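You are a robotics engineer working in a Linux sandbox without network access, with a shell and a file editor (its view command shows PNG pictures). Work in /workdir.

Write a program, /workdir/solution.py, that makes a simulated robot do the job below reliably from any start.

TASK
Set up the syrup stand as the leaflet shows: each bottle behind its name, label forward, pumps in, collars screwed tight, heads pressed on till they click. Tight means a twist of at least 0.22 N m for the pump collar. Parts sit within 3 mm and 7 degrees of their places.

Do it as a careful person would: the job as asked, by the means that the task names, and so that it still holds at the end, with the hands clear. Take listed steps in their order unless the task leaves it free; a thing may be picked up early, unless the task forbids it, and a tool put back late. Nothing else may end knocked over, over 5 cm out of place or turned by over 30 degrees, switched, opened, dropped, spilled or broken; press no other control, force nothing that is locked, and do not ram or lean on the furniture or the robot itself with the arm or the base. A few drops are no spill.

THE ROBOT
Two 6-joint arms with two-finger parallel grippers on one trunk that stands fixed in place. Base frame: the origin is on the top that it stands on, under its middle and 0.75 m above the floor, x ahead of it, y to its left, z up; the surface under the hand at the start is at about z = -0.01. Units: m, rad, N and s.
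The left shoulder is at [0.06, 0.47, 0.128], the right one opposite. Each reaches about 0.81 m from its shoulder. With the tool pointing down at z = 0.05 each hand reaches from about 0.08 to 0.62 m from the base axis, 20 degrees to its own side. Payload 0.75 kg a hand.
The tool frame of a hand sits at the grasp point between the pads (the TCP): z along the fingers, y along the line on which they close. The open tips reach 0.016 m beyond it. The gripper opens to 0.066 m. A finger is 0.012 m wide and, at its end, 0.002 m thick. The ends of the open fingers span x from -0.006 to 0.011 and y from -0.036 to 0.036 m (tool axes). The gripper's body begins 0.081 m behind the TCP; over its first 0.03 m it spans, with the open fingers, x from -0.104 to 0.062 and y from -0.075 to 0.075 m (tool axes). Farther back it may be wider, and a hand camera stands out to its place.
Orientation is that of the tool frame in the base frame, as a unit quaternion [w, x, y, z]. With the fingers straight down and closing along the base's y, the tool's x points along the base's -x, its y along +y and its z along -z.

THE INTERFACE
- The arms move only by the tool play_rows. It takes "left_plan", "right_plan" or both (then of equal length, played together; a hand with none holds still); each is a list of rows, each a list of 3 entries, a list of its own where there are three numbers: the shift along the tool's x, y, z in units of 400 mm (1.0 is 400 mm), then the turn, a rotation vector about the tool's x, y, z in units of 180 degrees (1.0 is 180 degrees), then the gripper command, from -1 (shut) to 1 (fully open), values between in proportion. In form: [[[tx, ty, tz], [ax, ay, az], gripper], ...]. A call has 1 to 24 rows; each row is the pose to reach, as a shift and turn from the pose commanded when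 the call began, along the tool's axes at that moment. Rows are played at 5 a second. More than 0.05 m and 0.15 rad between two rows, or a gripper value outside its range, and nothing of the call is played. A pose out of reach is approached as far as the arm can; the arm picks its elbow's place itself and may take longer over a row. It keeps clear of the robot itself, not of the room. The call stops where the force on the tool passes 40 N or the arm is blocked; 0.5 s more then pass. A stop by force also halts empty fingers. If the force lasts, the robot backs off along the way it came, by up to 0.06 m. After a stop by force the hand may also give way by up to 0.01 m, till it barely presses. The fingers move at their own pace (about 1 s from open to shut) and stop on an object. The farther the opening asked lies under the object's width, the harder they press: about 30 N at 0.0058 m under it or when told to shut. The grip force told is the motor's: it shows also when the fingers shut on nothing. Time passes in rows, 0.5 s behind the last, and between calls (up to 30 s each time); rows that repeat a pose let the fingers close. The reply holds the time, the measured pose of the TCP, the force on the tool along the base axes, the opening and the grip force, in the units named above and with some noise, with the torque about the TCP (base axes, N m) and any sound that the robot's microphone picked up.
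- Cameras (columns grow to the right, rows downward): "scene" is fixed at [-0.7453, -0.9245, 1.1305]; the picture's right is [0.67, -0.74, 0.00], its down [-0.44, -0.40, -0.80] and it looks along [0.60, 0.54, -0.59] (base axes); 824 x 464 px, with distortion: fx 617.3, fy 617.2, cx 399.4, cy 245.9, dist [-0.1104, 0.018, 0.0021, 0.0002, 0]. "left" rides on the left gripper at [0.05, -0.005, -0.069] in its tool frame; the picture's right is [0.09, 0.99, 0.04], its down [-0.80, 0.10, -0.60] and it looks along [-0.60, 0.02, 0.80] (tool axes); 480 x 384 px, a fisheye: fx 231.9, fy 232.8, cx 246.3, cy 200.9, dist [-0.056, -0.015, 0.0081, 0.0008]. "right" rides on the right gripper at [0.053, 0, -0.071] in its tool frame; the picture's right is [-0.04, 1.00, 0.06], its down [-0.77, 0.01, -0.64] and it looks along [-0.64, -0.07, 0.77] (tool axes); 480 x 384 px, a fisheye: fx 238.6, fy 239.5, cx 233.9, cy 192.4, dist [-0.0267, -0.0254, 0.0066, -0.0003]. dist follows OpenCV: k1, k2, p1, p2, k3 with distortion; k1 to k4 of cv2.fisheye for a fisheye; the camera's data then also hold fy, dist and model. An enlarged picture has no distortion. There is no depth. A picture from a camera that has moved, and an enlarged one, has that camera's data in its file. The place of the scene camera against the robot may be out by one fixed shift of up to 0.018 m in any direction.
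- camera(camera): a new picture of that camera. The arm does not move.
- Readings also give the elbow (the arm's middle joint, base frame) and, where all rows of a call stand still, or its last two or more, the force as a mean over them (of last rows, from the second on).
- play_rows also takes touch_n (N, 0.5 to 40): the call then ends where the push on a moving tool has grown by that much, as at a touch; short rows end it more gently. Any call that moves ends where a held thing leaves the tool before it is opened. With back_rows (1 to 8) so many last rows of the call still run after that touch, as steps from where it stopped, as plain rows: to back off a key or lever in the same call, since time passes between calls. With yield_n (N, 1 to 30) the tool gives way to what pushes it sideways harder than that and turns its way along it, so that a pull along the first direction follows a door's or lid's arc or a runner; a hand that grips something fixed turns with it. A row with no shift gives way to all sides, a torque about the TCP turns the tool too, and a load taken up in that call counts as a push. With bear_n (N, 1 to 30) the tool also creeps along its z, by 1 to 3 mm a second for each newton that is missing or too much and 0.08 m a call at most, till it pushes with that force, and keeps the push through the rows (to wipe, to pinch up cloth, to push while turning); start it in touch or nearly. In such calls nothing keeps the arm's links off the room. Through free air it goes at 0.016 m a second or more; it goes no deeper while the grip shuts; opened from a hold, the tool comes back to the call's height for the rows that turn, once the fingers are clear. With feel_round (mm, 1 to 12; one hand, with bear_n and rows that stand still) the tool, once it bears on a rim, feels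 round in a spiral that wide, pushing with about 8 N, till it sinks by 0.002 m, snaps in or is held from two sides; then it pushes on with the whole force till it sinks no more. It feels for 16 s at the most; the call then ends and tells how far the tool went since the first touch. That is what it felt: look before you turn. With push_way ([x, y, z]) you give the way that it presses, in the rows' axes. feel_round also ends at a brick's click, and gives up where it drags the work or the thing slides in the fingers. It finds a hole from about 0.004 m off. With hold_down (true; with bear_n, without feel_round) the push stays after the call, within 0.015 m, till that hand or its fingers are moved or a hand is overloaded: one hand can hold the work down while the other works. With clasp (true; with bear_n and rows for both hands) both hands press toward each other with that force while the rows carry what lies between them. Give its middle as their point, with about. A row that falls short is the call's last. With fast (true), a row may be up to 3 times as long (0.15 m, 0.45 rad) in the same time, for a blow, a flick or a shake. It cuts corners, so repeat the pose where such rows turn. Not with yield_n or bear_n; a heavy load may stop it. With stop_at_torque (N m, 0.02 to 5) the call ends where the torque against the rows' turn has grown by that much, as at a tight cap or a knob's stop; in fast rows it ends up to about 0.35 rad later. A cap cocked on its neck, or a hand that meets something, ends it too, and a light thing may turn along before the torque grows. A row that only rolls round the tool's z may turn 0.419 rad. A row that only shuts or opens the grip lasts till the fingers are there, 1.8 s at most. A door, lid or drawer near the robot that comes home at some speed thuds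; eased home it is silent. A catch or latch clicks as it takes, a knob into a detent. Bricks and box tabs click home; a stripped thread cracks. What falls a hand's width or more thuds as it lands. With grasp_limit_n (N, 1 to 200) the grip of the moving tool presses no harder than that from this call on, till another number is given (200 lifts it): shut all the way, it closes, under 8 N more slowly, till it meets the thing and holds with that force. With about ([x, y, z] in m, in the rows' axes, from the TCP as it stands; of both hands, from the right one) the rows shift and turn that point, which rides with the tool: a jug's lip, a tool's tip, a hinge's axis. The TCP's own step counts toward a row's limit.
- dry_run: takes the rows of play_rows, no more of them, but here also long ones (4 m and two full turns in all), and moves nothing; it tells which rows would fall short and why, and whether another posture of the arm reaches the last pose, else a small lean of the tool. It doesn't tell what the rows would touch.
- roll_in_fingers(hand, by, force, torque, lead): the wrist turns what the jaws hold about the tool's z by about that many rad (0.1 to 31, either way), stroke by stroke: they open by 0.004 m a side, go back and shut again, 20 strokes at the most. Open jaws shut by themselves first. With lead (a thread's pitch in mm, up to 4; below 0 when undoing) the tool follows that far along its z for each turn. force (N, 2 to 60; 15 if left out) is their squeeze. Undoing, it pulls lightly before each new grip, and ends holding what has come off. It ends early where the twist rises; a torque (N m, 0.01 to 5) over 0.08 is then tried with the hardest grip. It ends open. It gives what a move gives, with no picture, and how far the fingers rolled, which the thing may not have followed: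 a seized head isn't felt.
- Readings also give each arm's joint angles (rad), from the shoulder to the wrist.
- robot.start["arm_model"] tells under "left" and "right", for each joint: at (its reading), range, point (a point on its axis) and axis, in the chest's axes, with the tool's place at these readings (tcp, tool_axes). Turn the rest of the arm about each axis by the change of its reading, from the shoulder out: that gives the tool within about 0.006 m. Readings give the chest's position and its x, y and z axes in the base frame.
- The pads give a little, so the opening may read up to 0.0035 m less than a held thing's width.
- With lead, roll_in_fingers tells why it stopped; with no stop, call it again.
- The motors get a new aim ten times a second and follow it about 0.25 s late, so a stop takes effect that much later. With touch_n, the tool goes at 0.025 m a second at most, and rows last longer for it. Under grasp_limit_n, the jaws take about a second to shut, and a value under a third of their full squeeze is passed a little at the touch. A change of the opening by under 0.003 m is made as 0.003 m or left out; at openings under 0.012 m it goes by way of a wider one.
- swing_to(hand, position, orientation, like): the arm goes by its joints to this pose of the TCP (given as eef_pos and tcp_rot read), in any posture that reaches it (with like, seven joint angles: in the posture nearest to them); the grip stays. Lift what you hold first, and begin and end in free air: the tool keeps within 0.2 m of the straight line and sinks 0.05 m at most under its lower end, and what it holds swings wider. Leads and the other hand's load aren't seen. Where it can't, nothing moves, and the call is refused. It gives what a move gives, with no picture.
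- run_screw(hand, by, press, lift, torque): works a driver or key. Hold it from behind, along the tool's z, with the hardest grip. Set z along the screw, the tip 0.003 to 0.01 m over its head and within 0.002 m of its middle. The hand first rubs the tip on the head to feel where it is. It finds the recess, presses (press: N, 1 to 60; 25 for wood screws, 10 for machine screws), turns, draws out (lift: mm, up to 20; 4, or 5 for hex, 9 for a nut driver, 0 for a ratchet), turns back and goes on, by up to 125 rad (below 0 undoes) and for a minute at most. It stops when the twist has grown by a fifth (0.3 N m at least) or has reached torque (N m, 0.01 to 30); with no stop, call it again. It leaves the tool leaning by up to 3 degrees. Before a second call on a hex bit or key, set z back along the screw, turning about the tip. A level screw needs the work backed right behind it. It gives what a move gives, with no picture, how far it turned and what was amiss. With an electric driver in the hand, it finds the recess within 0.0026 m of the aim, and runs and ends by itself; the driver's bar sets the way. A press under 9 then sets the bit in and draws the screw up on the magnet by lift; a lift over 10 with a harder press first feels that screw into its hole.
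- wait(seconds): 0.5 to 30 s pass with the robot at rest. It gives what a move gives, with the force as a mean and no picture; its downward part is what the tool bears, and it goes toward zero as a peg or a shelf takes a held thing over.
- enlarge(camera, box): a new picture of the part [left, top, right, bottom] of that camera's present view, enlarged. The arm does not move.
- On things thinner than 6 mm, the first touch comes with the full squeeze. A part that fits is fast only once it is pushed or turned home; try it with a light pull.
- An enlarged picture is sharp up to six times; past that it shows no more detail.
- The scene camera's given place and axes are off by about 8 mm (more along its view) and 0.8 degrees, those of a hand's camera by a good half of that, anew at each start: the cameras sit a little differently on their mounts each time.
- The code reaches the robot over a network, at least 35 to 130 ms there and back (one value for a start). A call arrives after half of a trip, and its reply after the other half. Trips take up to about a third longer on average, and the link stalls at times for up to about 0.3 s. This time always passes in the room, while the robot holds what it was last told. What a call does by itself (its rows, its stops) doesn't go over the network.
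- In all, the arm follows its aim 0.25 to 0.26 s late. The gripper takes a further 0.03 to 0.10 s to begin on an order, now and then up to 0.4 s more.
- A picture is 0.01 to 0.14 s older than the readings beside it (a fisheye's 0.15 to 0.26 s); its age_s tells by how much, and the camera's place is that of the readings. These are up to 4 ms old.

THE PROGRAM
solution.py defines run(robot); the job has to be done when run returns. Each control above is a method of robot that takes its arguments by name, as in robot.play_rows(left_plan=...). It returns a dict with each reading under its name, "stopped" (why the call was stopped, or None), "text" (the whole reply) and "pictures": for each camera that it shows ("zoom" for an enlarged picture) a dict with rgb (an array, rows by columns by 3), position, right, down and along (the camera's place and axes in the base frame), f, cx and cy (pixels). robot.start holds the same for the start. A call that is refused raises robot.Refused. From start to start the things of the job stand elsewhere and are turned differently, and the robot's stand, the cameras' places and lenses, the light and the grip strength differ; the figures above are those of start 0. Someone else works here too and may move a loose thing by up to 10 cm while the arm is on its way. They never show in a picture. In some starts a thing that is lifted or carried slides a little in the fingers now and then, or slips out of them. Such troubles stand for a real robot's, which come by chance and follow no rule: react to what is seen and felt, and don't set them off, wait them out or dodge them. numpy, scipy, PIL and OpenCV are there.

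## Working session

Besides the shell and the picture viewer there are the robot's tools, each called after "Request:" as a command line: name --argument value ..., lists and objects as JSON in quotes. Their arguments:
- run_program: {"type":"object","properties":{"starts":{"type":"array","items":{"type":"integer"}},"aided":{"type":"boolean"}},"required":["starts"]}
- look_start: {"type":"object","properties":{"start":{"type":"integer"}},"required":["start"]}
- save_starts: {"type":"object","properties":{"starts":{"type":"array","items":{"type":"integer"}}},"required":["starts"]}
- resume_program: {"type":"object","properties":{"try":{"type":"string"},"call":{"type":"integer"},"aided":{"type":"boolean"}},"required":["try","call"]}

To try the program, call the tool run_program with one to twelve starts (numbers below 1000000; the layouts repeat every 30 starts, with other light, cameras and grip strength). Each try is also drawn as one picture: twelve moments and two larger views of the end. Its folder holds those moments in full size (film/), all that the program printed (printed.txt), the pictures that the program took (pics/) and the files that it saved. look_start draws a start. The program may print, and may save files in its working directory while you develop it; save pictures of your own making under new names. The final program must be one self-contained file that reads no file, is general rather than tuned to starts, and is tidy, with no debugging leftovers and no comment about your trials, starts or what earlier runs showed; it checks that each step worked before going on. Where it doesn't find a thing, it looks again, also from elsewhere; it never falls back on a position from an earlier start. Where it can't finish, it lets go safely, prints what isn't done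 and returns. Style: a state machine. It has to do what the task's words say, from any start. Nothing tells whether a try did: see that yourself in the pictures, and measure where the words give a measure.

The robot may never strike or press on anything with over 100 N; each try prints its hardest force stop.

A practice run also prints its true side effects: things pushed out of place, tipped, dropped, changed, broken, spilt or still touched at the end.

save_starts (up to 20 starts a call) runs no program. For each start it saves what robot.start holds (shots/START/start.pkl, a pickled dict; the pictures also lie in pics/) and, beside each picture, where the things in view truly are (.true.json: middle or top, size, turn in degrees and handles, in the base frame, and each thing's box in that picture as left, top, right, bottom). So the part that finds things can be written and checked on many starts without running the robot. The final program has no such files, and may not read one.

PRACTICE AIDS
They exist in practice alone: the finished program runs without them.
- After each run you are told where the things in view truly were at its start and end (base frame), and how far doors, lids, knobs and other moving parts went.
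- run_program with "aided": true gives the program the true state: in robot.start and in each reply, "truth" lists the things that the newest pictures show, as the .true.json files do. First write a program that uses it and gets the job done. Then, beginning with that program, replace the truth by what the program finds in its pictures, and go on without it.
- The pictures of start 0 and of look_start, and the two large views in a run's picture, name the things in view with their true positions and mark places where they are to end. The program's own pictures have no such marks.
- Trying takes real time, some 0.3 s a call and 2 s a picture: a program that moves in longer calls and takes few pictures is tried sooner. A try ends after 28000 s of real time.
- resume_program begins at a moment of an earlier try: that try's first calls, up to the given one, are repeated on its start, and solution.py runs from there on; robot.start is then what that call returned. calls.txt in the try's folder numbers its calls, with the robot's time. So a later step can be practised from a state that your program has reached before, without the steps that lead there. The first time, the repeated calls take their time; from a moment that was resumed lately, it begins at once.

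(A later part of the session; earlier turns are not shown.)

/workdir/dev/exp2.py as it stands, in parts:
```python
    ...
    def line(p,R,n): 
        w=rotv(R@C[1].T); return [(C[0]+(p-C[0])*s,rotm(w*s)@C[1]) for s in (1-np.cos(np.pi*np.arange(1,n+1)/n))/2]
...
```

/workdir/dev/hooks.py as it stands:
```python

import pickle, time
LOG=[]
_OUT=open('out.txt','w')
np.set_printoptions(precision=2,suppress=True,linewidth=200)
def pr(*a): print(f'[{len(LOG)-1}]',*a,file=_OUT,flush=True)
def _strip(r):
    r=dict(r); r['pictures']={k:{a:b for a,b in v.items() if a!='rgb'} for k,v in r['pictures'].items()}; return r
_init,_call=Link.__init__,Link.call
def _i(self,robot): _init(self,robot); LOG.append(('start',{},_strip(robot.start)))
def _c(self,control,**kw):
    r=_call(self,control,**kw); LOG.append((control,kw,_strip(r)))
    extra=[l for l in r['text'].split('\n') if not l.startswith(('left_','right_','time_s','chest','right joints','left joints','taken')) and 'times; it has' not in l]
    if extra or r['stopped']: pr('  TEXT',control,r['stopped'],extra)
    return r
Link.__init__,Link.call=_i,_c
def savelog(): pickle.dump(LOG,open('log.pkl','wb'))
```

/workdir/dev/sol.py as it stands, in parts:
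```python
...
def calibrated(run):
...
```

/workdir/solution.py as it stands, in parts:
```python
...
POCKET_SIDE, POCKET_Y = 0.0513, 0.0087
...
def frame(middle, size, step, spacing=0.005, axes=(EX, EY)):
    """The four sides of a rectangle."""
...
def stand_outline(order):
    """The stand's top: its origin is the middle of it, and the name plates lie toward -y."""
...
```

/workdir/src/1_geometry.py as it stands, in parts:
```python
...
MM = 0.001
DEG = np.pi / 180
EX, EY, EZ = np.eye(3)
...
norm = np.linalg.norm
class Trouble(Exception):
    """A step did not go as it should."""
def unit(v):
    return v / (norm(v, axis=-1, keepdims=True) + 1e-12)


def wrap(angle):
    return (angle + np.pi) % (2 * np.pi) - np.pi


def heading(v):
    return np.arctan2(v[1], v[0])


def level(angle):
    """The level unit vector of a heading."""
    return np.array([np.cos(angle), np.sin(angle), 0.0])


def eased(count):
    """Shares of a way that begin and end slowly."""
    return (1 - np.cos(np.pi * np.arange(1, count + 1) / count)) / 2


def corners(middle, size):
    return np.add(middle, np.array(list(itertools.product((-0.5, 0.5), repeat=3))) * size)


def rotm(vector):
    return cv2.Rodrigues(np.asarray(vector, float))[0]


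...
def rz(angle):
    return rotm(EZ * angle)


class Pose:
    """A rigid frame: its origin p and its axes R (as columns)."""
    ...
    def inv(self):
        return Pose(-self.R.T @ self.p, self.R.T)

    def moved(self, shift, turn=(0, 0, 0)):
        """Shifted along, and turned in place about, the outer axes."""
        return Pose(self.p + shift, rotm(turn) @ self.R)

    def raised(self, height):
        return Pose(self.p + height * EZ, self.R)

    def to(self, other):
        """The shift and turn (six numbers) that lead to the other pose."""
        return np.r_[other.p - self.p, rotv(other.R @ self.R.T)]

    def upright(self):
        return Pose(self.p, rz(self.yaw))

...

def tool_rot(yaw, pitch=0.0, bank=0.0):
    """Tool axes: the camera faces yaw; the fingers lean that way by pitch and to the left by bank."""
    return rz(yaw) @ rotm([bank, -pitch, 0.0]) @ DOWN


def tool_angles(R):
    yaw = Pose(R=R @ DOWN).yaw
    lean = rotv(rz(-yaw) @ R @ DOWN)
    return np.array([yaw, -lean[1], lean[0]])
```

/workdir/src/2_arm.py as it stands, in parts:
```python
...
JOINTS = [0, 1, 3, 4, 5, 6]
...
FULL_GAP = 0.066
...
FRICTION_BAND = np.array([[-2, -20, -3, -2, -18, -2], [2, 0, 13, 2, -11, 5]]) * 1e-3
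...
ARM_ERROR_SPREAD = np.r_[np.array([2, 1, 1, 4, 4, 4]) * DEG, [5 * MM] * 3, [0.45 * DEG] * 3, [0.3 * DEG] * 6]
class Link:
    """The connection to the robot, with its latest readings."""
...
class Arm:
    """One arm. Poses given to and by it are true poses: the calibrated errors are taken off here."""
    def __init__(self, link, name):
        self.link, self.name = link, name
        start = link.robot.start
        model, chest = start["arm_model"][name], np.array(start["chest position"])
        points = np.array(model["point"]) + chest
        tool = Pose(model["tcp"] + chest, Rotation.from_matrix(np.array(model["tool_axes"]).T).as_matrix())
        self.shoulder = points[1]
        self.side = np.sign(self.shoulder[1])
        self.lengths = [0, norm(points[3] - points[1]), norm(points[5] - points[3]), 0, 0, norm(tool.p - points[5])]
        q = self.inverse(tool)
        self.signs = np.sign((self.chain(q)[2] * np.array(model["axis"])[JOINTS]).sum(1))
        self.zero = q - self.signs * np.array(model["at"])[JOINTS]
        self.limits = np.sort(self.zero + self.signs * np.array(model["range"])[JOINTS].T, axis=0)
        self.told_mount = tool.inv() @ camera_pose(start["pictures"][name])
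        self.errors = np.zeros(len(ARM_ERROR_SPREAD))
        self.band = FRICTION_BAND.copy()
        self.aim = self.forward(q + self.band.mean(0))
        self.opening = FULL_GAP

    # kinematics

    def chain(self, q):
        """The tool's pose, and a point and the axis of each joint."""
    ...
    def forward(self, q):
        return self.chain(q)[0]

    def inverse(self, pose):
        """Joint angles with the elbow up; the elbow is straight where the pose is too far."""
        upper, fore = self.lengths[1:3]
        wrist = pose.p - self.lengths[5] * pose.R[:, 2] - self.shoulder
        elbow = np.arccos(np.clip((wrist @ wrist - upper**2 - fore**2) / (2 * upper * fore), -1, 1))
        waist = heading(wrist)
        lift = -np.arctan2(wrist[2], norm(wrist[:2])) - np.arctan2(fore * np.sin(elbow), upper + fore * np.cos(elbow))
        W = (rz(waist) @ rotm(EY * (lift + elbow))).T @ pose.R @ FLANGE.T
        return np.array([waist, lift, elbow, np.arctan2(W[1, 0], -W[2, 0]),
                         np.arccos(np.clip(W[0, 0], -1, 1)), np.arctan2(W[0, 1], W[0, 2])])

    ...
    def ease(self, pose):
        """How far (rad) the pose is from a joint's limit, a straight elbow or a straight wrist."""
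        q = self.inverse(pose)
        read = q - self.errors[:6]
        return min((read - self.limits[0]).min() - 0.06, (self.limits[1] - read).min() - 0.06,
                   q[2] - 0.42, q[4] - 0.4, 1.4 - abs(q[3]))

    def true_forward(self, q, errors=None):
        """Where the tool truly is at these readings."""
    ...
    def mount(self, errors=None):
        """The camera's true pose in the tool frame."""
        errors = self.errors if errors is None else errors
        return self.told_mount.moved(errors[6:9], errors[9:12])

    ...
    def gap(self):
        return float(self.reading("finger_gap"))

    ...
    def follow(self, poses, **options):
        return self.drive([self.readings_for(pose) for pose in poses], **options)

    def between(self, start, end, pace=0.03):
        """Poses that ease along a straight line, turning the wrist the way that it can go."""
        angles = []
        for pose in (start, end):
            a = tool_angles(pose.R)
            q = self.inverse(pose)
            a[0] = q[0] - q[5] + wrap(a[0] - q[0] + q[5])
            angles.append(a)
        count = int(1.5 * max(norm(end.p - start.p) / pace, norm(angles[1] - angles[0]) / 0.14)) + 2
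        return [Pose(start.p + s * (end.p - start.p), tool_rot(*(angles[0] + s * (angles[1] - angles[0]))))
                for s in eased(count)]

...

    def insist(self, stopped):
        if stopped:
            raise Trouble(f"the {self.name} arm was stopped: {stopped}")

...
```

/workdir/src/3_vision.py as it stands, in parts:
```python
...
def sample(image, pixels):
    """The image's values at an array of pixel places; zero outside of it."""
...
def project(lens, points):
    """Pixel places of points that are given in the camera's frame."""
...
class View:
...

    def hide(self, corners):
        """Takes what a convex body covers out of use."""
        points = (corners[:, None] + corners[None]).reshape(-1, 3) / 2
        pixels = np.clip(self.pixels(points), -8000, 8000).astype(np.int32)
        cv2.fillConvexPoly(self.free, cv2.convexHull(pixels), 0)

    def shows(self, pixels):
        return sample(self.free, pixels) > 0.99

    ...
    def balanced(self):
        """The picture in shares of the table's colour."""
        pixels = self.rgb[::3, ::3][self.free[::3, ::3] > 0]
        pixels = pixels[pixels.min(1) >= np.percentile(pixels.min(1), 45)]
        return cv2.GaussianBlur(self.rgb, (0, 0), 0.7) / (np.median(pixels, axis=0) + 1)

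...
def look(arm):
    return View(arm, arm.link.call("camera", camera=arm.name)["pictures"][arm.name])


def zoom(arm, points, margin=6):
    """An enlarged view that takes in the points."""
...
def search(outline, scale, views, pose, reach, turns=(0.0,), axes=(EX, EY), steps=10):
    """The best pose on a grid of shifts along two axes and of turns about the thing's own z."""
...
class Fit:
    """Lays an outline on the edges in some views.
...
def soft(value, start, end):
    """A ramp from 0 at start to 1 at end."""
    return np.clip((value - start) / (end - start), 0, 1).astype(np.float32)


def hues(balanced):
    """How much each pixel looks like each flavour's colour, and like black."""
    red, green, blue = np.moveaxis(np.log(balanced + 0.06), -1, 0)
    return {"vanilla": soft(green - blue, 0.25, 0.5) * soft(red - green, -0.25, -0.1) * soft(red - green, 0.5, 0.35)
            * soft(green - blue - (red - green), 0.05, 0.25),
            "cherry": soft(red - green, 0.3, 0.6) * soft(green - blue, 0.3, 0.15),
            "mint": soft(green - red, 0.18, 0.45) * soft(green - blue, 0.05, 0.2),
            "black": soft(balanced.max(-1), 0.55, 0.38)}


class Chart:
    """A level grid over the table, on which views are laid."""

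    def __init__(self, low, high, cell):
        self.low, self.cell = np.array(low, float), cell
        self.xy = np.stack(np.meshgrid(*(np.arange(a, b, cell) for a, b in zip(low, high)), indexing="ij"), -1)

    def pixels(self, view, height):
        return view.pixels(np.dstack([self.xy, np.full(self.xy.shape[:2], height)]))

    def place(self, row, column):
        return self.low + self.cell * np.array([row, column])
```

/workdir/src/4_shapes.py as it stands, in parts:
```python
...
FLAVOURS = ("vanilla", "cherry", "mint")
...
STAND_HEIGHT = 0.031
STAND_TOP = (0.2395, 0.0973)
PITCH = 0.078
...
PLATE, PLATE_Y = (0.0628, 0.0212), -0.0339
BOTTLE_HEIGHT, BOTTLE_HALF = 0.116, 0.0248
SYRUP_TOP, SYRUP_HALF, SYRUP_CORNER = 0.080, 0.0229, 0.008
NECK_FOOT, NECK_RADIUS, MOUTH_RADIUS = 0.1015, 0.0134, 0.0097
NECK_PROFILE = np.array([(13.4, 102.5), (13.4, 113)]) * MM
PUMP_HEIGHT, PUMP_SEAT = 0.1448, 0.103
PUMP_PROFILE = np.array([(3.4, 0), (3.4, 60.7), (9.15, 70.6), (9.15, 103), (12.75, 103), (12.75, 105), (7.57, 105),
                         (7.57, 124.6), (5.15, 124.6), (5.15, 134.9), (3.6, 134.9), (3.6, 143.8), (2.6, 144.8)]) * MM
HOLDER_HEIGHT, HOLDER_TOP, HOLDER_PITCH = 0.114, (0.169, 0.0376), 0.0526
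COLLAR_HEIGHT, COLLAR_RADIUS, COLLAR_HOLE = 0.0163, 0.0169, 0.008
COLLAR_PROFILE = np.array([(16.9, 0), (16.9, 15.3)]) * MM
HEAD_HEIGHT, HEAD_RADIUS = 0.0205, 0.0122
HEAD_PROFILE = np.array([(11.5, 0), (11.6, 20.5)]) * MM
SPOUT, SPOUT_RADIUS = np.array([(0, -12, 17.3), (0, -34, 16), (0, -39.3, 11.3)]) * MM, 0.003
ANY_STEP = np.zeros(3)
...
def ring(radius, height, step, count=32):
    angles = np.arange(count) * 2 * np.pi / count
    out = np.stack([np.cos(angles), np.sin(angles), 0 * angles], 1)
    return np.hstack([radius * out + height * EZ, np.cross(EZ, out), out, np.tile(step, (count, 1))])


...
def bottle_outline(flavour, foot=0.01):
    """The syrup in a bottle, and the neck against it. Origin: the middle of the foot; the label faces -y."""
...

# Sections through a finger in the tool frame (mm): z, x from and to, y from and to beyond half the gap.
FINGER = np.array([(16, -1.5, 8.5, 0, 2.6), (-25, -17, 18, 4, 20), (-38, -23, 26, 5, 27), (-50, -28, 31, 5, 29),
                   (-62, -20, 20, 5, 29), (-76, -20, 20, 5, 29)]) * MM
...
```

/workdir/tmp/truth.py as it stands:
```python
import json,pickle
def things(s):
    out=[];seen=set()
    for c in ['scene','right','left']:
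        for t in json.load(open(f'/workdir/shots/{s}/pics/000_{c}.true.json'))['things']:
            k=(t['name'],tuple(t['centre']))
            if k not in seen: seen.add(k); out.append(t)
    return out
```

View /workdir/tmp/a.png

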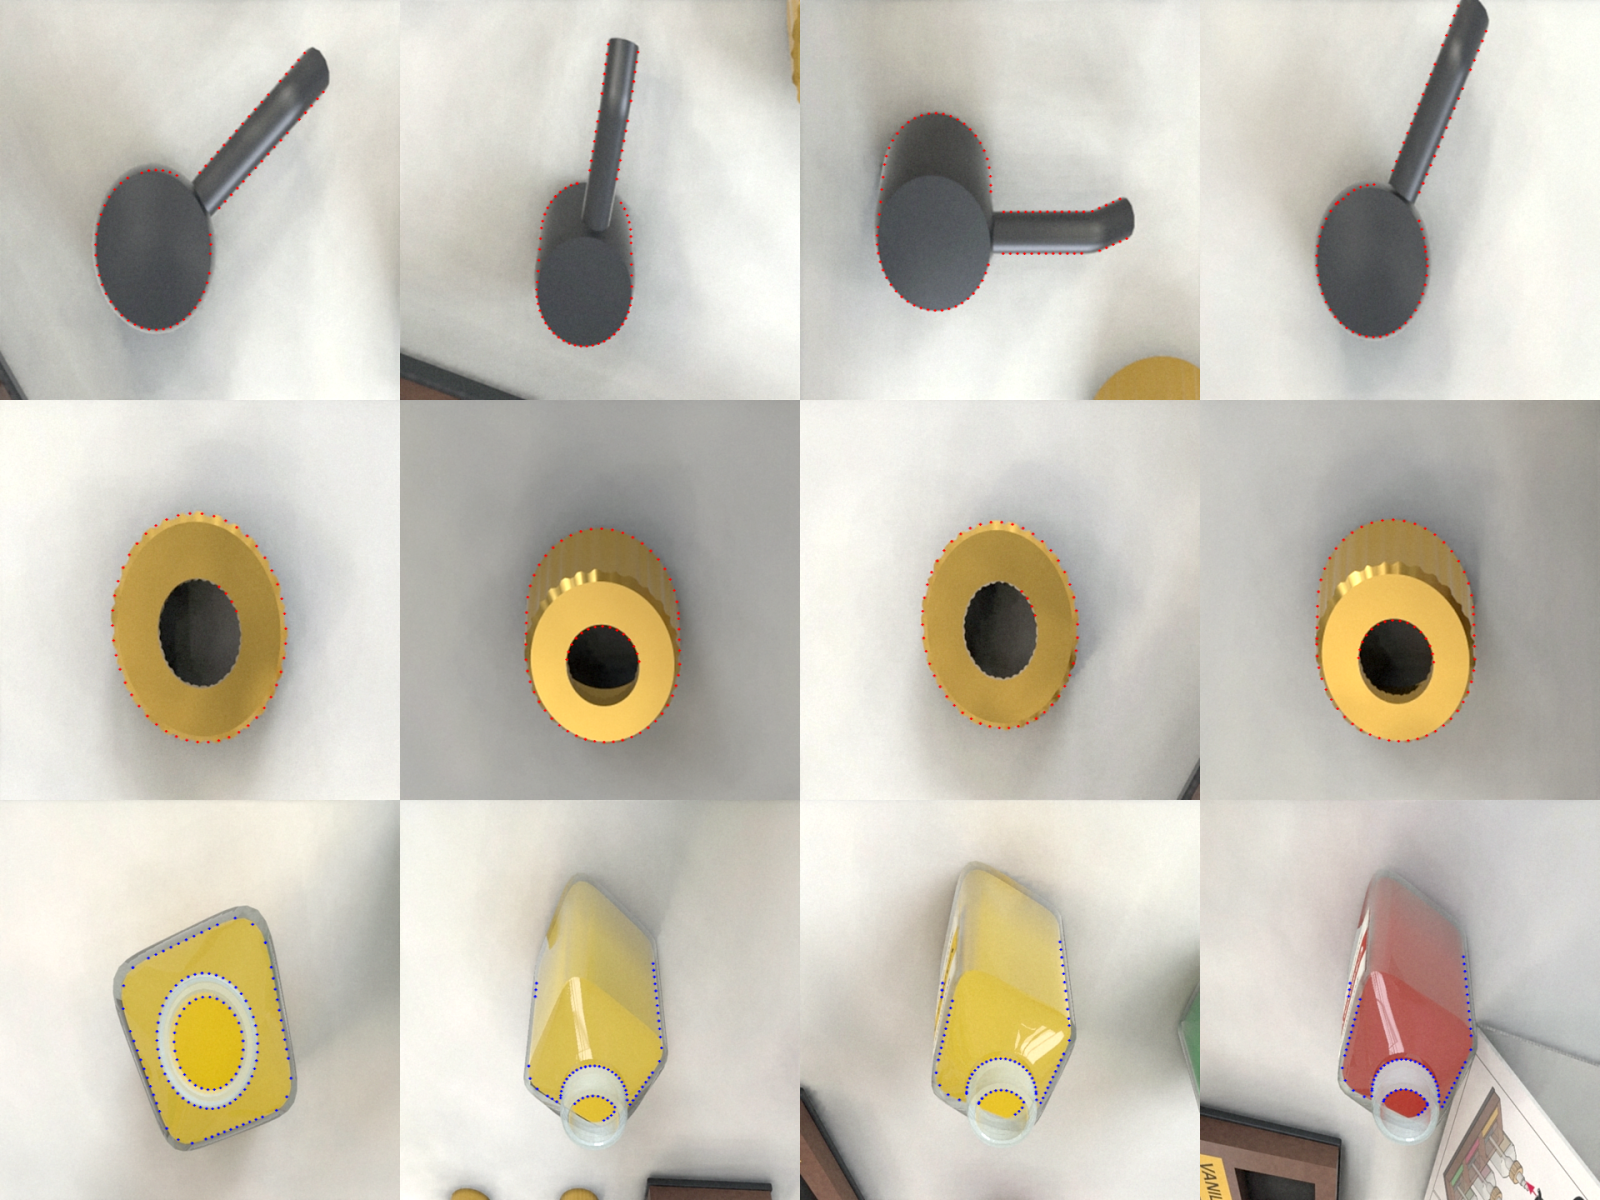

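```bash
cd /workdir && python3 - <<'E'
s=open('src/4_shapes.py').read()
s=s.replace("0.080, 0.0229, 0.008","0.0805, 0.0231, 0.0095").replace("NECK_FOOT, NECK_RADIUS, MOUTH_RADIUS = 0.1015, 0.0134, 0.0097","NECK_FOOT, NECK_RADIUS, MOUTH_RADIUS = 0.103, 0.0134, 0.00977").replace("(13.4, 102.5), (13.4, 113)","(13.35, 104.6), (13.35, 113)")
s=s.replace("(16.9, 0), (16.9, 15.3)","(17.05, -0.3), (16.87, 14)").replace("(11.5, 0), (11.6, 20.5)","(11.2, 0.7), (11.46, 20.5)").replace("(0, -12, 17.3), (0, -34, 16), (0, -39.3, 11.3)]) * MM, 0.003","(0, -12, 15.9), (0, -32.2, 15), (0, -39.3, 9.9)]) * MM, 0.0031")
s=s.replace("(7.57, 124.6), (5.15, 124.6), (5.15, 134.9), (3.6, 134.9), (3.6, 143.8)","(7.57, 124), (5.15, 124.8), (5.15, 134.8), (3.6, 134.8), (3.6, 143.4)").replace("12.75","12.7")
s=s.replace('''# Sections through a finger''','''def post(radius, low, high, half=(0, 0), middle=(0, 0)):
    """An upright solid with a rounded rectangle for its section: middle, half sizes, rounding."""
    return np.r_[middle, (low + high) / 2, half, (high - low) / 2, radius]


SOLIDS = {
    "stand": [post(0, -STAND_HEIGHT, 0, np.divide(STAND_TOP, 2))],
    "holder": [post(0, 0, HOLDER_HEIGHT, np.divide(HOLDER_TOP, 2)), post(0, 0, 0.004, (0.088, 0.034))],
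    "bottle": [post(0.0098, 0, 0.09, (0.015, 0.015)), post(0.021, 0.09, 0.099), post(NECK_RADIUS, 0.099, BOTTLE_HEIGHT)],
    "pump": [post(0.0034, 0, 0.065), post(0.0092, 0.065, PUMP_SEAT), post(0.0127, PUMP_SEAT, 0.105),
             post(0.0076, 0.105, 0.125), post(0.0052, 0.125, PUMP_HEIGHT)],
    "collar": [post(COLLAR_RADIUS, 0, COLLAR_HEIGHT)],
    "head": [post(HEAD_RADIUS, 0, HEAD_HEIGHT), post(SPOUT_RADIUS, 0.008, 0.019, (0, 0.013), (0, -0.025))],
}

# Sections through a finger''')
s+='''def lattice(low, high, spacing=0.013):
    """Points over the faces of a box."""
    lines = [np.linspace(a, b, int((b - a) / spacing) + 2) for a, b in zip(low, high)]
    points = np.array(list(itertools.product(*lines)))
    return points[((points == low) | (points == high)).any(1)]


# The rail, the motor, the housing that stands out in front, and the camera.
HAND_BODY = np.vstack([lattice((-0.02, -0.077, -0.101), (0.02, 0.077, -0.076), 0.016),
                       lattice((-0.04, -0.035, -0.23), (0.03, 0.035, -0.11), 0.04),
                       lattice((-0.112, -0.025, -0.142), (-0.055, 0.025, -0.098), 0.018),
                       lattice((0.042, -0.009, -0.096), (0.063, 0.009, -0.07))])
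FINGER_POINTS = np.array([(x, y, z) for section in zip(FINGER, FINGER[1:])
                          for z, x0, x1, y0, y1 in np.linspace(*section, int((section[0][0] - section[1][0]) / 0.007) + 1,
                                                               endpoint=False)
                          for x in (x0, (x0 + x1) / 2, x1) for y in (y0, y1)])


def hand_points(gap):
    finger = FINGER_POINTS + gap / 2 * EY
    return np.vstack([finger, finger * [1, -1, 1], HAND_BODY])


'''
open('src/4_shapes.py','w').write(s)
s=open('src/3_vision.py').read()
s=s[:s.index('def hues')]+'''def hues(balanced):
    """How much each pixel looks like each flavour's colour, like black, and how light it is."""
    red, green, blue = np.moveaxis(np.log(balanced + 0.06), -1, 0)
    return {"vanilla": soft(green - blue, 0.25, 0.5) * soft(red - green, -0.25, -0.1) * soft(red - green, 0.5, 0.35)
            * soft(green - blue - (red - green), 0.05, 0.25),
            "cherry": soft(red - green, 0.3, 0.6) * soft(green - blue, 0.3, 0.15),
            "mint": soft(green - red, 0.18, 0.45) * soft(green - blue, 0.05, 0.2),
            "gold": soft(green - blue, 0.2, 0.4) * soft(red - green, -0.1, 0.0) * soft(red - green, 0.55, 0.4),
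            "black": soft(balanced.max(-1), 0.62, 0.42),
            "light": soft(balanced.min(-1), 0.5, 1.15)}


class Chart:
    """A level grid over the table, on which views are laid."""

    def __init__(self, views, low=(-0.1, -0.62), high=(0.7, 0.55), cell=2 * MM):
        self.low, self.cell = np.array(low), cell
        self.xy = np.stack(np.meshgrid(*(np.arange(a, b, cell) for a, b in zip(low, high)), indexing="ij"), -1)
        self.views = [(view, hues(view.balanced())) for view in views]

    def layer(self, hue, height):
        """The mean over the views of a hue at one height: what truly lies that high comes out sharp."""
        points = np.dstack([self.xy, np.full(self.xy.shape[:2], height)])
        total, weights = 0, 0.05
        for view, maps in self.views:
            pixels = view.pixels(points)
            weight = view.shows(pixels) * unit(view.camera.p - points)[..., 2] ** 4
            total, weights = total + weight * sample(maps[hue], pixels), weights + weight
        return (total / weights).astype(np.float32)

    def around(self, layer, inner, outer):
        """The mean of a layer over a ring around each cell."""
        radii = self.cell * norm(np.indices((41, 41)) - 20, axis=0)
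        kernel = ((radii >= inner) & (radii <= outer)).astype(np.float32)
        return cv2.filter2D(layer, -1, kernel / kernel.sum())

    def shifted(self, layer, shift):
        move = np.array([[1, 0, -shift[1] / self.cell], [0, 1, -shift[0] / self.cell]])
        return cv2.warpAffine(layer, move, layer.shape[::-1])

    def peaks(self, score, least, apart=0.025):
        """The scores and places of the peaks, the highest first."""
        score, found = score.copy(), []
        while score.max() > least and len(found) < 10:
            found.append((score.max(), self.xy.reshape(-1, 2)[score.argmax()]))
            score[norm(self.xy - found[-1][1], axis=2) < apart] = least
        return found


'''
open('src/3_vision.py','w').write(s)
open('src/5_spotting.py','w').write('''# ------------------------------------------------------------------ spotting
# Rough poses from colours, the likeliest first. Each is checked by a closer look before it is believed.


def spot_stand(view):
    """Poses of the stand, each with its order of names, from three plates in a row."""
    chart, height = Chart([view]), STAND_HEIGHT - 5 * MM
    blobs = []
    for flavour in FLAVOURS:
        mask = cv2.morphologyEx((chart.layer(flavour, height) > 0.4).astype(np.uint8), cv2.MORPH_CLOSE, np.ones((5, 5)))
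        _, _, stats, middles = cv2.connectedComponentsWithStats(mask)
        blobs.append([(flavour, np.r_[chart.low + chart.cell * middle[::-1], height])
                      for stat, middle in zip(stats[1:], middles[1:]) if 90 < stat[4] < 600])
    for triple in itertools.product(*blobs):
        order, (left, middle, right) = zip(*sorted(triple, key=lambda blob: -blob[1][1]))
        size = norm(right - left) / (2 * PITCH)
        if 0.7 < size < 1.35 and norm((left + right) / 2 - middle) < 0.015:
            R = rz(heading(right - left))
            yield Pose((left + middle + right) / 3 - PLATE_Y * R[:, 1], R), order


def spot_bottles(chart, table, scale, flavour):
    surface = chart.layer(flavour, table + scale * SYRUP_TOP)
    score = chart.around(surface, 0.012, 0.022) - 0.5 * chart.around(surface, 0.032, 0.04)
    return [Pose(np.r_[xy, table]) for _, xy in chart.peaks(score, 0.2, 0.05)]


def spot_collars(chart, table, scale):
    top = chart.layer("gold", table + scale * COLLAR_HEIGHT)
    score = chart.around(top, 0.01, 0.015) - np.maximum(chart.around(top, 0, 0.005), chart.around(top, 0.022, 0.028))
    return [Pose(np.r_[xy, table]) for _, xy in chart.peaks(score, 0.2)]


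def spot_heads(chart, table, scale):
    top = chart.layer("black", table + scale * HEAD_HEIGHT - 3 * MM)
    score = chart.around(top, 0, 0.01) - 1.5 * chart.around(top, 0.018, 0.024)
    poses = []
    for _, xy in chart.peaks(score, 0.25):
        ways = np.array([level(angle)[:2] for angle in np.arange(0, 360, 4) * DEG])
        spouts = xy + np.linspace(0.02, 0.036, 6)[:, None, None] * ways
        way = ways[sample(top, ((spouts - chart.low) / chart.cell)[..., ::-1]).sum(0).argmax()]
        poses.append(Pose(np.r_[xy, table], rz(heading(way) + np.pi / 2)))
    return poses


def spot_holders(chart, table, scale):
    """Poses of the holder from the light flanges of its pumps."""
    plate = chart.layer("light", table + scale * HOLDER_HEIGHT + 2 * MM)
    flange = chart.around(plate, 0, 0.011) - chart.around(plate, 0.0145, 0.0185)
    found = []
    for yaw in np.arange(-90, 90, 3) * DEG:
        three = [chart.shifted(flange, slot * scale * HOLDER_PITCH * level(yaw)) for slot in (-1, 0, 1)]
        found += [(score, Pose(np.r_[xy, table], rz(yaw))) for score, xy in chart.peaks(np.min(three, 0), 0.1)[:2]]
    poses = []
    for _, pose in sorted(found, key=lambda pair: -pair[0]):
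        if all(norm(pose.p - other.p) > 0.03 for other in poses):
            poses.append(pose)
    return poses


''')
E
cat > tmp/m13.py <<'E'
import sys,re,time; sys.path.insert(0,'dev')
import sol
from sol import *
pk=Chart.peaks
def p2(self,*a):
    r=pk(self,*a);self.last=r;return r
Chart.peaks=p2
for run in('runs/011_start4','runs/011_start28'):
    L,P,link,A,c=calibrated(run);k=c['scale'];tb=c['stand'][0][2]-k*STAND_HEIGHT;t0=time.time()
    T=list({(t['name'],tuple(t['centre'])):t for l in L for t in l[2].get('truth') or []}.values())
    def show(w,ps):
        o=[]
        for i,p in enumerate(ps):
            q=p([0,-.0145 if w=='head' else 0,0]);t=min(T,key=lambda t:norm((q-t['centre'])[:2])+(0 if w in t['name'] else .001));o.append(f"{ch.last[i][0] if w!='holder' else 0:.2f} {t['name'][:13]} {norm((q-t['centre'])[:2])*1e3:.0f}"+(f" {wrap(p.yaw-t['yaw']*DEG)/DEG:.0f}d" if w in('head','holder') else ''))
        print(w,o)
    ch=Chart([p['view'] for p in P if p['n'] in c['survey']])
    for f in FLAVOURS: show(f,spot_bottles(ch,tb,k,f))
    show('collar',spot_collars(ch,tb,k));show('head',spot_heads(ch,tb,k));show('holder',spot_holders(ch,tb,k));print(time.time()-t0)
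E
python3 tmp/m13.py
```

```text
vanilla ['0.79 vanilla syrup 5', '0.26 pump collar 49']
cherry ['0.26 cherry syrup  6']
mint ['0.75 mint syrup bo 2']
collar ['0.26 pump collar 2', '0.24 pump collar 2']
head ['0.78 pump head 1 2d', '0.72 pump head 2 -1d', '0.72 pump head 1 2d', '0.68 timer knob 22 99d', '0.55 pump collar 16 82d', '0.49 pump collar 15 112d', '0.48 pump collar 14 92d', '0.38 syrup pump 18 -111d', '0.31 timer knob 91 63d', '0.31 pump head 101 171d']
holder ['0.00 pump holder 6 -4d', '0.00 copper ground 43 94d', '0.00 syrup pump 6 94d', '0.00 syrup stand l 140 3d', '0.00 syrup stand l 157 3d', '0.00 pump head 164 128d', '0.00 pump head 186 134d', '0.00 syrup stand l 129 177d', '0.00 finger guard 49 145d', '0.00 wooden hopper 17 36d', '0.00 wooden hopper 16 6d', '0.00 finger guard 18 -167d', '0.00 pump holder 83 -43d', '0.00 syrup pump 121 8d', '0.00 syrup stand l 174 78d', '0.00 syrup pump 35 103d', '0.00 timer knob 301 133d', '0.00 pump holder 33 41d', '0.00 rubber bellow 62 120d']
5.206252813339233
vanilla ['0.72 vanilla syrup 2', '0.27 pump collar 80', '0.27 syrup pump 274']
cherry ['0.68 cherry syrup  5', '0.24 syrup stand 52']
mint ['0.71 mint syrup bo 6', '0.32 pump head 61']
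collar ['0.44 pump collar 2', '0.39 pump collar 3', '0.37 pump collar 4', '0.21 bean hopper 9']
head ['0.80 timer knob 24 54d', '0.76 pump head 8 -1d', '0.72 pump head 9 -5d', '0.70 pump head 5 -2d', '0.55 pump collar 15 104d', '0.51 pump collar 15 134d', '0.49 syrup pump 41 -80d', '0.47 pump collar 10 -94d', '0.34 copper ground 262 84d', '0.33 syrup stand l 83 -93d']
holder ['0.00 syrup stand l 149 3d', '0.00 pump holder 11 -4d', '0.00 syrup stand l 97 -3d', '0.00 rubber bellow 45 152d', '0.00 copper ground 182 87d', '0.00 syrup stand l 180 105d', '0.00 pump head 227 50d', '0.00 syrup stand l 179 66d', '0.00 syrup stand l 145 -6d', '0.00 syrup pump 203 -113d', '0.00 syrup stand l 113 159d', '0.00 pump head 169 44d', '0.00 syrup pump 174 -125d', '0.00 finger guard 27 2d', '0.00 finger guard 19 77d', '0.00 rubber bellow 18 122d', '0.00 copper ground 226 141d', '0.00 syrup stand l 41 30d', '0.00 wooden hopper 23 88d', '0.00 syrup stand l 137 51d', '0.00 syrup stand l 92 18d']
5.092452764511108
```

```bash
cd /workdir && python3 - <<'E'
s=open('src/3_vision.py').read()
s=s.replace('''        points = (corners[:, None] + corners[None]).reshape(-1, 3) / 2
        pixels = np.clip(self.pixels(points), -8000, 8000).astype(np.int32)
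        cv2.fillConvexPoly(self.free, cv2.convexHull(pixels), 0)
''','''        points = self.camera.inv()((body[:, None] + body[None]).reshape(-1, 3) / 2)
        points = points[unit(points)[:, 2] > 0.15]
        if len(points) > 2:
            cv2.fillConvexPoly(self.free, cv2.convexHull(project(self.lens, points).astype(np.int32)), 0)
''').replace('def hide(self, corners):','def hide(self, body):').replace('Takes what a convex body covers','Takes what a convex body, given by its corners, covers')
open('src/3_vision.py','w').write(s)
s=open('src/2_arm.py').read()
a=s.index('    def between');b=s.index('    def insist')
s=s[:a]+'''    def sweep(self, start, end):
        """Poses on a way round the shoulder on which the tool keeps its lean."""
        ends = []
        for pose in (start, end):
            q, (yaw, pitch, bank) = self.inverse(pose), tool_angles(pose.R)
            wrist = self.wrist(pose)
            ends.append(np.array([q[0], norm(wrist[:2]), wrist[2], q[0] - q[5] + wrap(yaw - q[0] + q[5]), pitch, bank]))
        poses = []
        for share in eased(int(max(norm(end.p - start.p) / 0.022, norm((ends[1] - ends[0])[3:]) / 0.1)) + 2):
            waist, out, up, *angles = ends[0] + share * (ends[1] - ends[0])
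            R = tool_rot(*angles)
            poses.append(Pose(self.shoulder + out * level(waist) + up * EZ + self.lengths[5] * R[:, 2], R))
        return poses

    def swing(self, start, end):
        """Poses on the way that the joints go most simply."""
        first, last = self.inverse(start), self.inverse(end)
        count = int(max(norm(end.p - start.p) / 0.032, abs(last - first).max() / 0.1)) + 2
        return [self.forward(first + share * (last - first)) for share in eased(count)]

    def move(self, goal, pace=0.015):
        """Goes through free air on a straight line."""
        self.insist(self.follow(line(self.pose(), goal, pace)))

'''+s[b:]
s=s.replace('''    def inverse(self, pose):''','''    def wrist(self, pose):
        return pose.p - self.lengths[5] * pose.R[:, 2] - self.shoulder

    def drawn_in(self, pose):
        """The pose, brought toward the shoulder if it is too far."""
        wrist = self.wrist(pose)
        reach = np.sqrt(max((0.977 * sum(self.lengths[1:3])) ** 2 - wrist[2] ** 2, 0))
        return pose.moved(min(0, reach - norm(wrist[:2])) * level(heading(wrist)))

    def inverse(self, pose):''').replace('''        wrist = pose.p - self.lengths[5] * pose.R[:, 2] - self.shoulder
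        elbow''','''        wrist = self.wrist(pose)
        elbow''')
s=s.replace('''        self.opening = FULL_GAP

''','''        self.opening = FULL_GAP
        self.held, self.in_hand = None, None

''',1)
open('src/2_arm.py','w').write(s)
s=open('src/1_geometry.py').read()
s=s.replace('''def tool_rot(''','''def line(start, end, pace):
    """Poses that ease along a straight line, about pace apart."""
    way = start.to(end)
    count = int(max(norm(way[:3]) / pace, norm(way[3:]) / 0.09)) + 2
    return [start.moved(share * way[:3], share * way[3:]) for share in eased(count)]


def tool_rot(''')
open('src/1_geometry.py','w').write(s)
E
cat > src/6_world.py <<'E'
# --------------------------------------------------------------------- world

POCKET_DEPTH = 0.022
TALLEST = 0.165
# The trunk and the feet of the arms, in the base frame.
ROBOT_SOLIDS = [post(0.047, -0.02, 0.06), post(0.03, 0, 1, middle=(-0.012, 0))] + [
    solid for y in (-0.47, 0.47)
    for solid in (post(0.075, -0.02, 0.2, (0.05, 0), (0.01, y)), post(0, -0.02, 0.008, (0.16, 0.1), (0, y)))]


class Thing:
    def __init__(self, kind, pose, flavour=None):
        self.kind, self.pose, self.flavour = kind, pose, flavour
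        self.slot = None

    def __str__(self):
        return f"{self.flavour} {self.kind}" if self.flavour else self.kind


class World:
    """What is known of the things on the table. A thing's slot is the pocket where it has been fitted."""

    def __init__(self):
        self.scale = 1.0
        self.stand, self.order = None, None
        self.things = []
        self.surveyed = False

    @property
    def table(self):
        return self.stand.pose.p[2] - self.scale * STAND_HEIGHT if self.stand else 0.0

    def loose(self, kind):
        return [thing for thing in self.things if thing.kind == kind and thing.slot is None]

    def fitted(self, kind, slot):
        return next((thing for thing in self.things if thing.kind == kind and thing.slot == slot), None)

    def pocket(self, slot):
        return self.stand.pose @ Pose(self.scale * np.array([(slot - 1) * PITCH, POCKET_Y, -POCKET_DEPTH]))

    def outline(self, thing):
        if thing.kind == "stand":
            return stand_outline(self.order)
        if thing.kind == "bottle":
            return bottle_outline(thing.flavour)
        return {"pump": seated_pump_outline, "collar": collar_outline, "head": head_outline}[thing.kind]

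    def bodies(self, kind, rim=0.0):
        """The corners of each solid of a kind of thing, in its own frame."""
        round_about = ring(1, 0, ANY_STEP, 24)[1::2, :3]
        return [np.vstack([solid[:3] + (solid[6] + rim) * round_about + solid[3:6] * np.sign(round_about + end * EZ)
                           for end in (-1, 1)]) for solid in self.scale * np.array(SOLIDS[kind])]

    def points(self, kind):
        return np.vstack(self.bodies(kind))


class Obstacles:
    """What an arm and its load have to keep clear of."""

    def __init__(self, world, arm, without=()):
        self.world, self.arm = world, arm
        things = [thing for thing in world.things if thing is not arm.held and thing not in without]
        solids = [(Pose(), solid) for solid in ROBOT_SOLIDS]
        solids += [(thing.pose, world.scale * solid) for thing in things for solid in SOLIDS[thing.kind]]
        if world.surveyed:
            sides = [thing.pose.p[1] for thing in world.things]
            edges = max(sides + [0.36]) + 0.07, min(sides + [-0.48]) - 0.09
            solids += [(Pose(), post(0, 0, TALLEST, (0.4, 0.3), (0.58, y + 0.3 * np.sign(y)))) for y in edges]
        else:
            solids.append((Pose(), post(0, 0, TALLEST, (2, 2))))
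        self.middles = np.array([pose(solid[:3]) for pose, solid in solids])
        self.axes = np.array([pose.R for pose, _ in solids])
        self.sizes = np.array([solid[3:] for _, solid in solids])

    def behind(self, points):
        """The distance to the leaflet that leans back behind the things, and to the wall."""
        if not self.world.stand:
            return 0.48 - 0.2 * np.maximum(-points[:, 1], 0) - points[:, 0]
        from_stand = self.world.stand.pose.inv()
        x, y, _ = from_stand(points).T
        height = points[:, 2] - self.world.table
        known = from_stand([thing.pose.p for thing in self.world.things]) + 0.025 * EY
        known = np.vstack([known, (-0.12, 0.055, 0), (0.12, 0.055, 0)])
        foot = (known[:, 1] - 0.12 * abs(x[:, None] - known[:, 0])).max(1)
        leaflet = np.max([0.9 * (foot + 0.5 * height - y), height - 0.27, abs(x) - 0.38], axis=0)
        return np.minimum(leaflet, foot + 0.2 - y)

    def distance(self, points):
        extents = norm(self.sizes[:, :3], axis=1) + self.sizes[:, 3]
        near = norm(self.middles - np.clip(self.middles, points.min(0), points.max(0)), axis=1) < extents + 0.08
        over = abs((points - self.middles[near, None]) @ self.axes[near]) - self.sizes[near, None, :3]
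        beside = np.hypot(*np.maximum(over[..., :2], 0).T).T + np.minimum(over[..., :2].max(-1), 0) - self.sizes[near, 3:]
        above = over[..., 2]
        gaps = np.hypot(np.maximum(beside, 0), np.maximum(above, 0)) + np.minimum(np.maximum(beside, above), 0)
        return np.minimum(gaps.min(0, initial=0.08), self.behind(points))

    def clearance(self, pose, points):
        """How far some points that ride with the tool, and the forearm, are from everything."""
        joints = self.arm.chain(self.arm.inverse(pose))[1]
        gaps = self.distance(np.vstack([np.linspace(joints[2], joints[3], 9)[3:], pose(points)]))
        return min(gaps[:6].min() - 0.045, gaps[6:].min())


def plan_travel(world, arm, goal):
    """The lowest way to a pose that is clear of everything, or None."""
    start, obstacles = arm.pose(), Obstacles(world, arm)
    points = hand_points(max(arm.gap(), arm.opening))
    if arm.held:
        points = np.vstack([points, arm.in_hand(world.points(arm.held.kind))])
    least_ease = min(0, arm.ease(start), arm.ease(goal)) - 0.03
    for margin, lift in itertools.product((0.022, 0.008), np.arange(0, 0.36, 0.025)):
        height = min(start.p[2], goal.p[2]) + lift
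        up, over = (arm.drawn_in(pose.raised(max(0, height - pose.p[2]))) for pose in (start, goal))
        if min(obstacles.clearance(pose, points) for pose in (up, over)) < margin:
            continue
        legs = [(line(start, up, 0.018), min(obstacles.clearance(start, points) - 2 * MM, 3 * MM), start, up),
                ((arm.sweep if arm.held else arm.swing)(up, over), margin, None, None),
                (line(over, goal, 0.018), min(obstacles.clearance(goal, points) - 2 * MM, 3 * MM), over, goal)]
        legs = [(poses, least) for poses, least, a, b in legs if a is None or norm(a.p - b.p) > MM]
        if all(arm.ease(pose) > least_ease and obstacles.clearance(pose, points) > least
               for poses, least in legs for pose in poses):
            return [pose for poses, _ in legs for pose in poses]
    return None


def travel(world, arm, goal):
    poses = plan_travel(world, arm, goal)
    if poses is None:
        raise Trouble(f"the {arm.name} arm finds no clear way")
    arm.insist(arm.follow(poses + [goal]))


def park(world, arm):
    goal = Pose([0.25, 0.43 * arm.side, 0.26], tool_rot(-0.2 * arm.side))
    if norm(arm.pose().p - goal.p) > 0.04:
        travel(world, arm, goal)


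def viewpoint(world, arm, point, distance, azimuth, slant):
    """A safe pose from which the camera sees a point past the fingers, or None."""
    R = tool_rot(azimuth, slant - 14 * DEG)
    pose = Pose(point - distance * tool_rot(azimuth, slant)[:, 2] - R @ arm.told_mount.p, R)
    return pose if arm.ease(pose) > 0.03 and Obstacles(world, arm).clearance(pose, hand_points(FULL_GAP)) > 0.03 else None


def overlook(world, arm, x, y):
    """A picture of a part of the table, from as straight above as the arm gets; None if it can't."""
    point = np.array([x, y, world.table])
    for slant, turn in itertools.product(np.array([8, 16, 0, 24, 32, -10, 40]) * DEG, (0, 0.5, -0.5)):
        pose = viewpoint(world, arm, point, 0.34 / np.cos(slant), heading(point - arm.shoulder) + turn, slant)
        if pose and plan_travel(world, arm, pose):
            travel(world, arm, pose)
            return look(arm)
    return None


def close_view(world, arm, thing, reach, low=0.0):
    """An enlarged view of a thing from some height up, without what stands before it."""
    points = world.points(thing.kind)
    points[:, 2] = np.maximum(points[:, 2], low)
    middle = thing.pose(points.mean(0))
    view = zoom(arm, thing.pose(points + reach * unit(points * [1, 1, 0])))
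    if arm.held:
        arm.held.pose = view.tool @ arm.in_hand
    for other in world.things:
        if other is not thing and other.kind not in ("stand", "holder") and (other.slot is None or other.slot != thing.slot):
            for body in world.bodies(other.kind, MM):
                if thing.kind == "stand" or norm(other.pose(body.mean(0)) - view.camera.p) < norm(middle - view.camera.p):
                    view.hide(other.pose(body))
    return view


# --------------------------------------------------------------- calibration

STAND_SEARCH = [(0.34, -0.05), (0.42, 0.0), (0.26, -0.1), (0.42, -0.15), (0.26, 0.05), (0.4, 0.12)]


class Calibration:
    """Finds the errors of both arms, and the stand's pose and scale, from pictures of the stand."""

    def __init__(self, world, arms):
        self.world, self.arms, self.shots = world, arms, []

    def run(self):
        world = self.world
        for arm in self.arms:
            self.find_stand(arm)
            for number, pose in enumerate(self.poses(arm, 12)):
                if plan_travel(world, arm, pose):
                    travel(world, arm, pose)
                    view = zoom(arm, world.stand.pose(corners(0, (0.25, 0.11, 0))), 6 if number > 3 else 25)
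                    if self.take(view, self.fit(view, world.stand.pose, world.order, 0.03)) and number < 5:
                        self.solve()
            park(world, arm)
        misfits = self.solve()
        for arm in self.arms:
            if sum(misfit < 9 for shot, misfit in zip(self.shots, misfits) if shot[0] is arm) < 8:
                raise Trouble(f"the {arm.name} hand's pictures of the stand don't agree")

    def find_stand(self, arm):
        world = self.world
        for x, y in ([world.stand.pose.p[:2]] if world.stand else []) + STAND_SEARCH:
            view = overlook(world, arm, x, y)
            for guess, order in spot_stand(view) if view else []:
                fit = self.fit(view, guess, order, 0.012)
                if self.take(view, fit):
                    if not world.stand:
                        world.stand, world.order = Thing("stand", fit.pose.upright()), order
                        world.things.append(world.stand)
                    self.solve()
                    return
        raise Trouble("the stand was not found")

    def poses(self, arm, count):
        """Views of the stand with the joints as different as can be."""
        chance, obstacles = np.random.default_rng(0), Obstacles(self.world, arm)
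        stand = self.world.stand.pose.p
        out, poses = heading(stand - arm.shoulder), []
        for _ in range(2500):
            lean = np.cross(level(out + chance.uniform(-0.6, 1.1) * arm.side), EZ) * chance.uniform(0, 0.9)
            R = rotm(lean) @ tool_rot(out + chance.uniform(-2.6, 2.6))
            pose = Pose(stand - R @ [chance.uniform(-0.06, -0.02), 0, chance.uniform(0.17, 0.33)], R)
            if pose.p[2] > 0.2 and arm.ease(pose) > 0.08 and obstacles.clearance(pose, hand_points(FULL_GAP)) > 0.03:
                poses.append(pose)
        joints = np.array([arm.inverse(pose) for pose in poses])
        joints, chosen = joints / joints.std(0), [0]
        while len(chosen) < count:
            chosen.append(norm(joints[:, None] - joints[chosen], axis=2).min(1).argmax())
        chosen.sort(key=lambda i: (joints[i, 5] < 0, abs(joints[i, 5])))
        return [poses[i] for i in chosen]

    def fit(self, view, guess, order, reach):
        outline, scale, spread = stand_outline(order), self.world.scale, np.repeat([0.03, 0.1], 3)
        guess = search(outline, scale, [view], guess, reach, np.array([-4, 0, 4]) * DEG)
        return Fit(outline, scale, [view], Fit(outline, scale, [view], guess, spread, 8 * MM).pose, spread)

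    def take(self, view, fit):
        if fit.match < 0.75 or fit.support < 180:
            return False
        seen = view.camera.inv() @ fit.pose
        spread = np.linalg.inv(fit.information) / 2 + np.diag(np.repeat([0.2 * MM, 0.05 * DEG], 3) ** 2)
        weight = np.linalg.cholesky(np.linalg.inv(spread)).T
        self.shots.append((view.arm, view.joints, Pose(seen.p / self.world.scale, seen.R), weight))
        return True

    def misfits(self, x):
        stand, errors = Pose(x[:3], rz(x[3])), dict(zip(self.arms, np.split(x[5:], 2)))
        return np.array([
            weight @ (arm.true_forward(q, errors[arm]) @ arm.mount(errors[arm]) @ Pose(seen.p * x[4], seen.R)).to(stand)
            for arm, q, seen, weight in self.shots])

    def solve(self):
        """Updates the stand, the scale and the arms' errors. Gives how badly each picture fits."""
        world = self.world
        x = np.r_[world.stand.pose.p, world.stand.pose.yaw, world.scale, self.arms[0].errors, self.arms[1].errors]
        usual = np.r_[x[:2], STAND_HEIGHT - 5 * MM, x[3], 1, np.zeros(len(x) - 5)]
        prior = np.r_[1, 1, 5 * MM, 1, 0.03, ARM_ERROR_SPREAD, ARM_ERROR_SPREAD] ** -2
        for tolerance in (100, 12, 6):
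            misfits = self.misfits(x)
            J = np.stack([(self.misfits(x + 1e-6 * step) - misfits).ravel() / 1e-6 for step in np.eye(len(x))], 1)
            weight = np.repeat(1 / (1 + (norm(misfits, axis=1) / tolerance) ** 2), 6)
            x = x + np.linalg.solve(J.T @ (J * weight[:, None]) + np.diag(prior),
                                    prior * (usual - x) - J.T @ (weight * misfits.ravel()))
        world.stand.pose, world.scale = Pose(x[:3], rz(x[3])), x[4]
        self.arms[0].errors, self.arms[1].errors = np.split(x[5:], 2)
        return norm(self.misfits(x), axis=1)


E
cat > dev/exp5.py <<'E'

def run(robot):
    link=Link(robot);arms=[Arm(link,h) for h in('left','right')];world=World()
    try:
        for a in arms: park(world,a)
        c=Calibration(world,arms);c.run();pr(c.solve().round(1),world.scale,time.process_time())
        survey=[]
        for a in arms:
            for x,y in [(.08,.25),(.1,.08),(.22,.02),(.36,.03),(.46,.15),(.33,.17),(.2,.2),(.22,.34),(.35,.33),(.48,.32)]+[(.5,.46),(.33,.46)]*(a.side<0):
                v=overlook(world,a,x,y*a.side)
                if v: survey.append(len(LOG)-1)
                else: pr('no view',x,y*a.side)
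            park(world,a)
        pr(time.process_time())
        pickle.dump(dict(survey=survey,errors={a.name:a.errors for a in arms},stand=(world.stand.pose.p,world.stand.pose.R),scale=world.scale),open('calib.pkl','wb'))
    finally: savelog()
E
sed -i 's/\*(a.side<0)/*int(a.side<0)/' dev/exp5.py
cat src/[0-9]*.py dev/hooks.py dev/exp5.py > solution.py
cat > dev/mock.py <<'E'
"""A robot without physics or real pictures: catches slips of the pen and planning failures."""
from sol import *
import sol
from truth import things
class Mock:
    Refused=KeyError
    def __init__(s,n):
        s.start=pickle.load(open(f'/workdir/shots/{n}/start.pkl','rb'));s.r=dict(s.start);s.link=Link(s);s.arms=[Arm(s.link,h) for h in('left','right')];s.rows=0
        s.aim={a.name:a.aim for a in s.arms}
    def play_rows(s,**kw):
        for a in s.arms:
            if a.name+'_plan' in kw:
                row=kw[a.name+'_plan'][-1];s.rows+=len(kw[a.name+'_plan']);aim=a.aim@Pose(np.array(row[0])*.4,rotm(np.array(row[1])*np.pi))
                q=a.inverse(aim)-FRICTION_BAND.mean(0);T=a.forward(q);j=np.zeros(7);j[JOINTS]=(q-a.zero)*a.signs
                s.r=dict(s.r,**{a.name+'_joint angles':j,a.name+'_eef_pos':T.p,a.name+'_tcp_rot':np.roll(Rotation.from_matrix(T.R).as_quat(),1),a.name+'_finger_gap':(row[2]+1)*.033},stopped=None,text='')
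        return s.r
E
cat > tmp/t1.py <<'E'
import sys,time; sys.path.insert(0,'dev')
from mock import *
for n in range(30):
    m=Mock(n);w=World();t0=time.time();o=[]
    try:
        for a in m.arms: park(w,a)
        sol.look=lambda a:1
        o.append([overlook(w,m.arms[0],*xy) for xy in STAND_SEARCH])
        t=[t for t in things(n) if t['name']=='syrup stand']
        if t and n in(5,20,16):
            t=t[0];w.stand=Thing('stand',Pose(np.r_[t['centre'][:2],t['foot_top_z'][1]],rz(t['yaw']*DEG)));w.things=[w.stand]
            for a in m.arms:
                for p in Calibration(w,m.arms).poses(a,12): travel(w,a,p)
                park(w,a)
    except Trouble as e: o.append(e)
    print(n,o,m.rows,round(time.time()-t0,1))
E
python3 tmp/t1.py
```

```text
0 [Trouble('the right arm finds no clear way')] 26 0.2
1 [Trouble('the right arm finds no clear way')] 19 0.1
2 [Trouble('the right arm finds no clear way')] 13 0.2
3 [Trouble('the right arm finds no clear way')] 12 0.1
4 [Trouble('the right arm finds no clear way')] 25 0.1
5 [Trouble('the right arm finds no clear way')] 18 0.2
6 [Trouble('the right arm finds no clear way')] 11 0.2
7 [Trouble('the right arm finds no clear way')] 12 0.1
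8 [Trouble('the left arm finds no clear way')] 0 0.1
9 [Trouble('the right arm finds no clear way')] 26 0.2
10 [Trouble('the right arm finds no clear way')] 26 0.2
11 [Trouble('the left arm finds no clear way')] 0 0.1
12 [Trouble('the left arm finds no clear way')] 0 0.1
13 [Trouble('the right arm finds no clear way')] 9 0.2
14 [Trouble('the right arm finds no clear way')] 26 0.2
15 [Trouble('the right arm finds no clear way')] 12 0.2
16 [Trouble('the right arm finds no clear way')] 12 0.2
17 [Trouble('the right arm finds no clear way')] 14 0.2
18 [Trouble('the left arm finds no clear way')] 0 0.1
19 [Trouble('the right arm finds no clear way')] 12 0.2
20 [Trouble('the right arm finds no clear way')] 26 0.1
21 [Trouble('the right arm finds no clear way')] 25 0.2
22 [Trouble('the right arm finds no clear way')] 24 0.1
23 [Trouble('the right arm finds no clear way')] 25 0.1
24 [Trouble('the left arm finds no clear way')] 0 0.1
25 [Trouble('the right arm finds no clear way')] 16 0.2
26 [Trouble('the right arm finds no clear way')] 26 0.1
27 [Trouble('the left arm finds no clear way')] 0 0.1
28 [Trouble('the left arm finds no clear way')] 0 0.1
29 [Trouble('the right arm finds no clear way')] 25 0.2
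```

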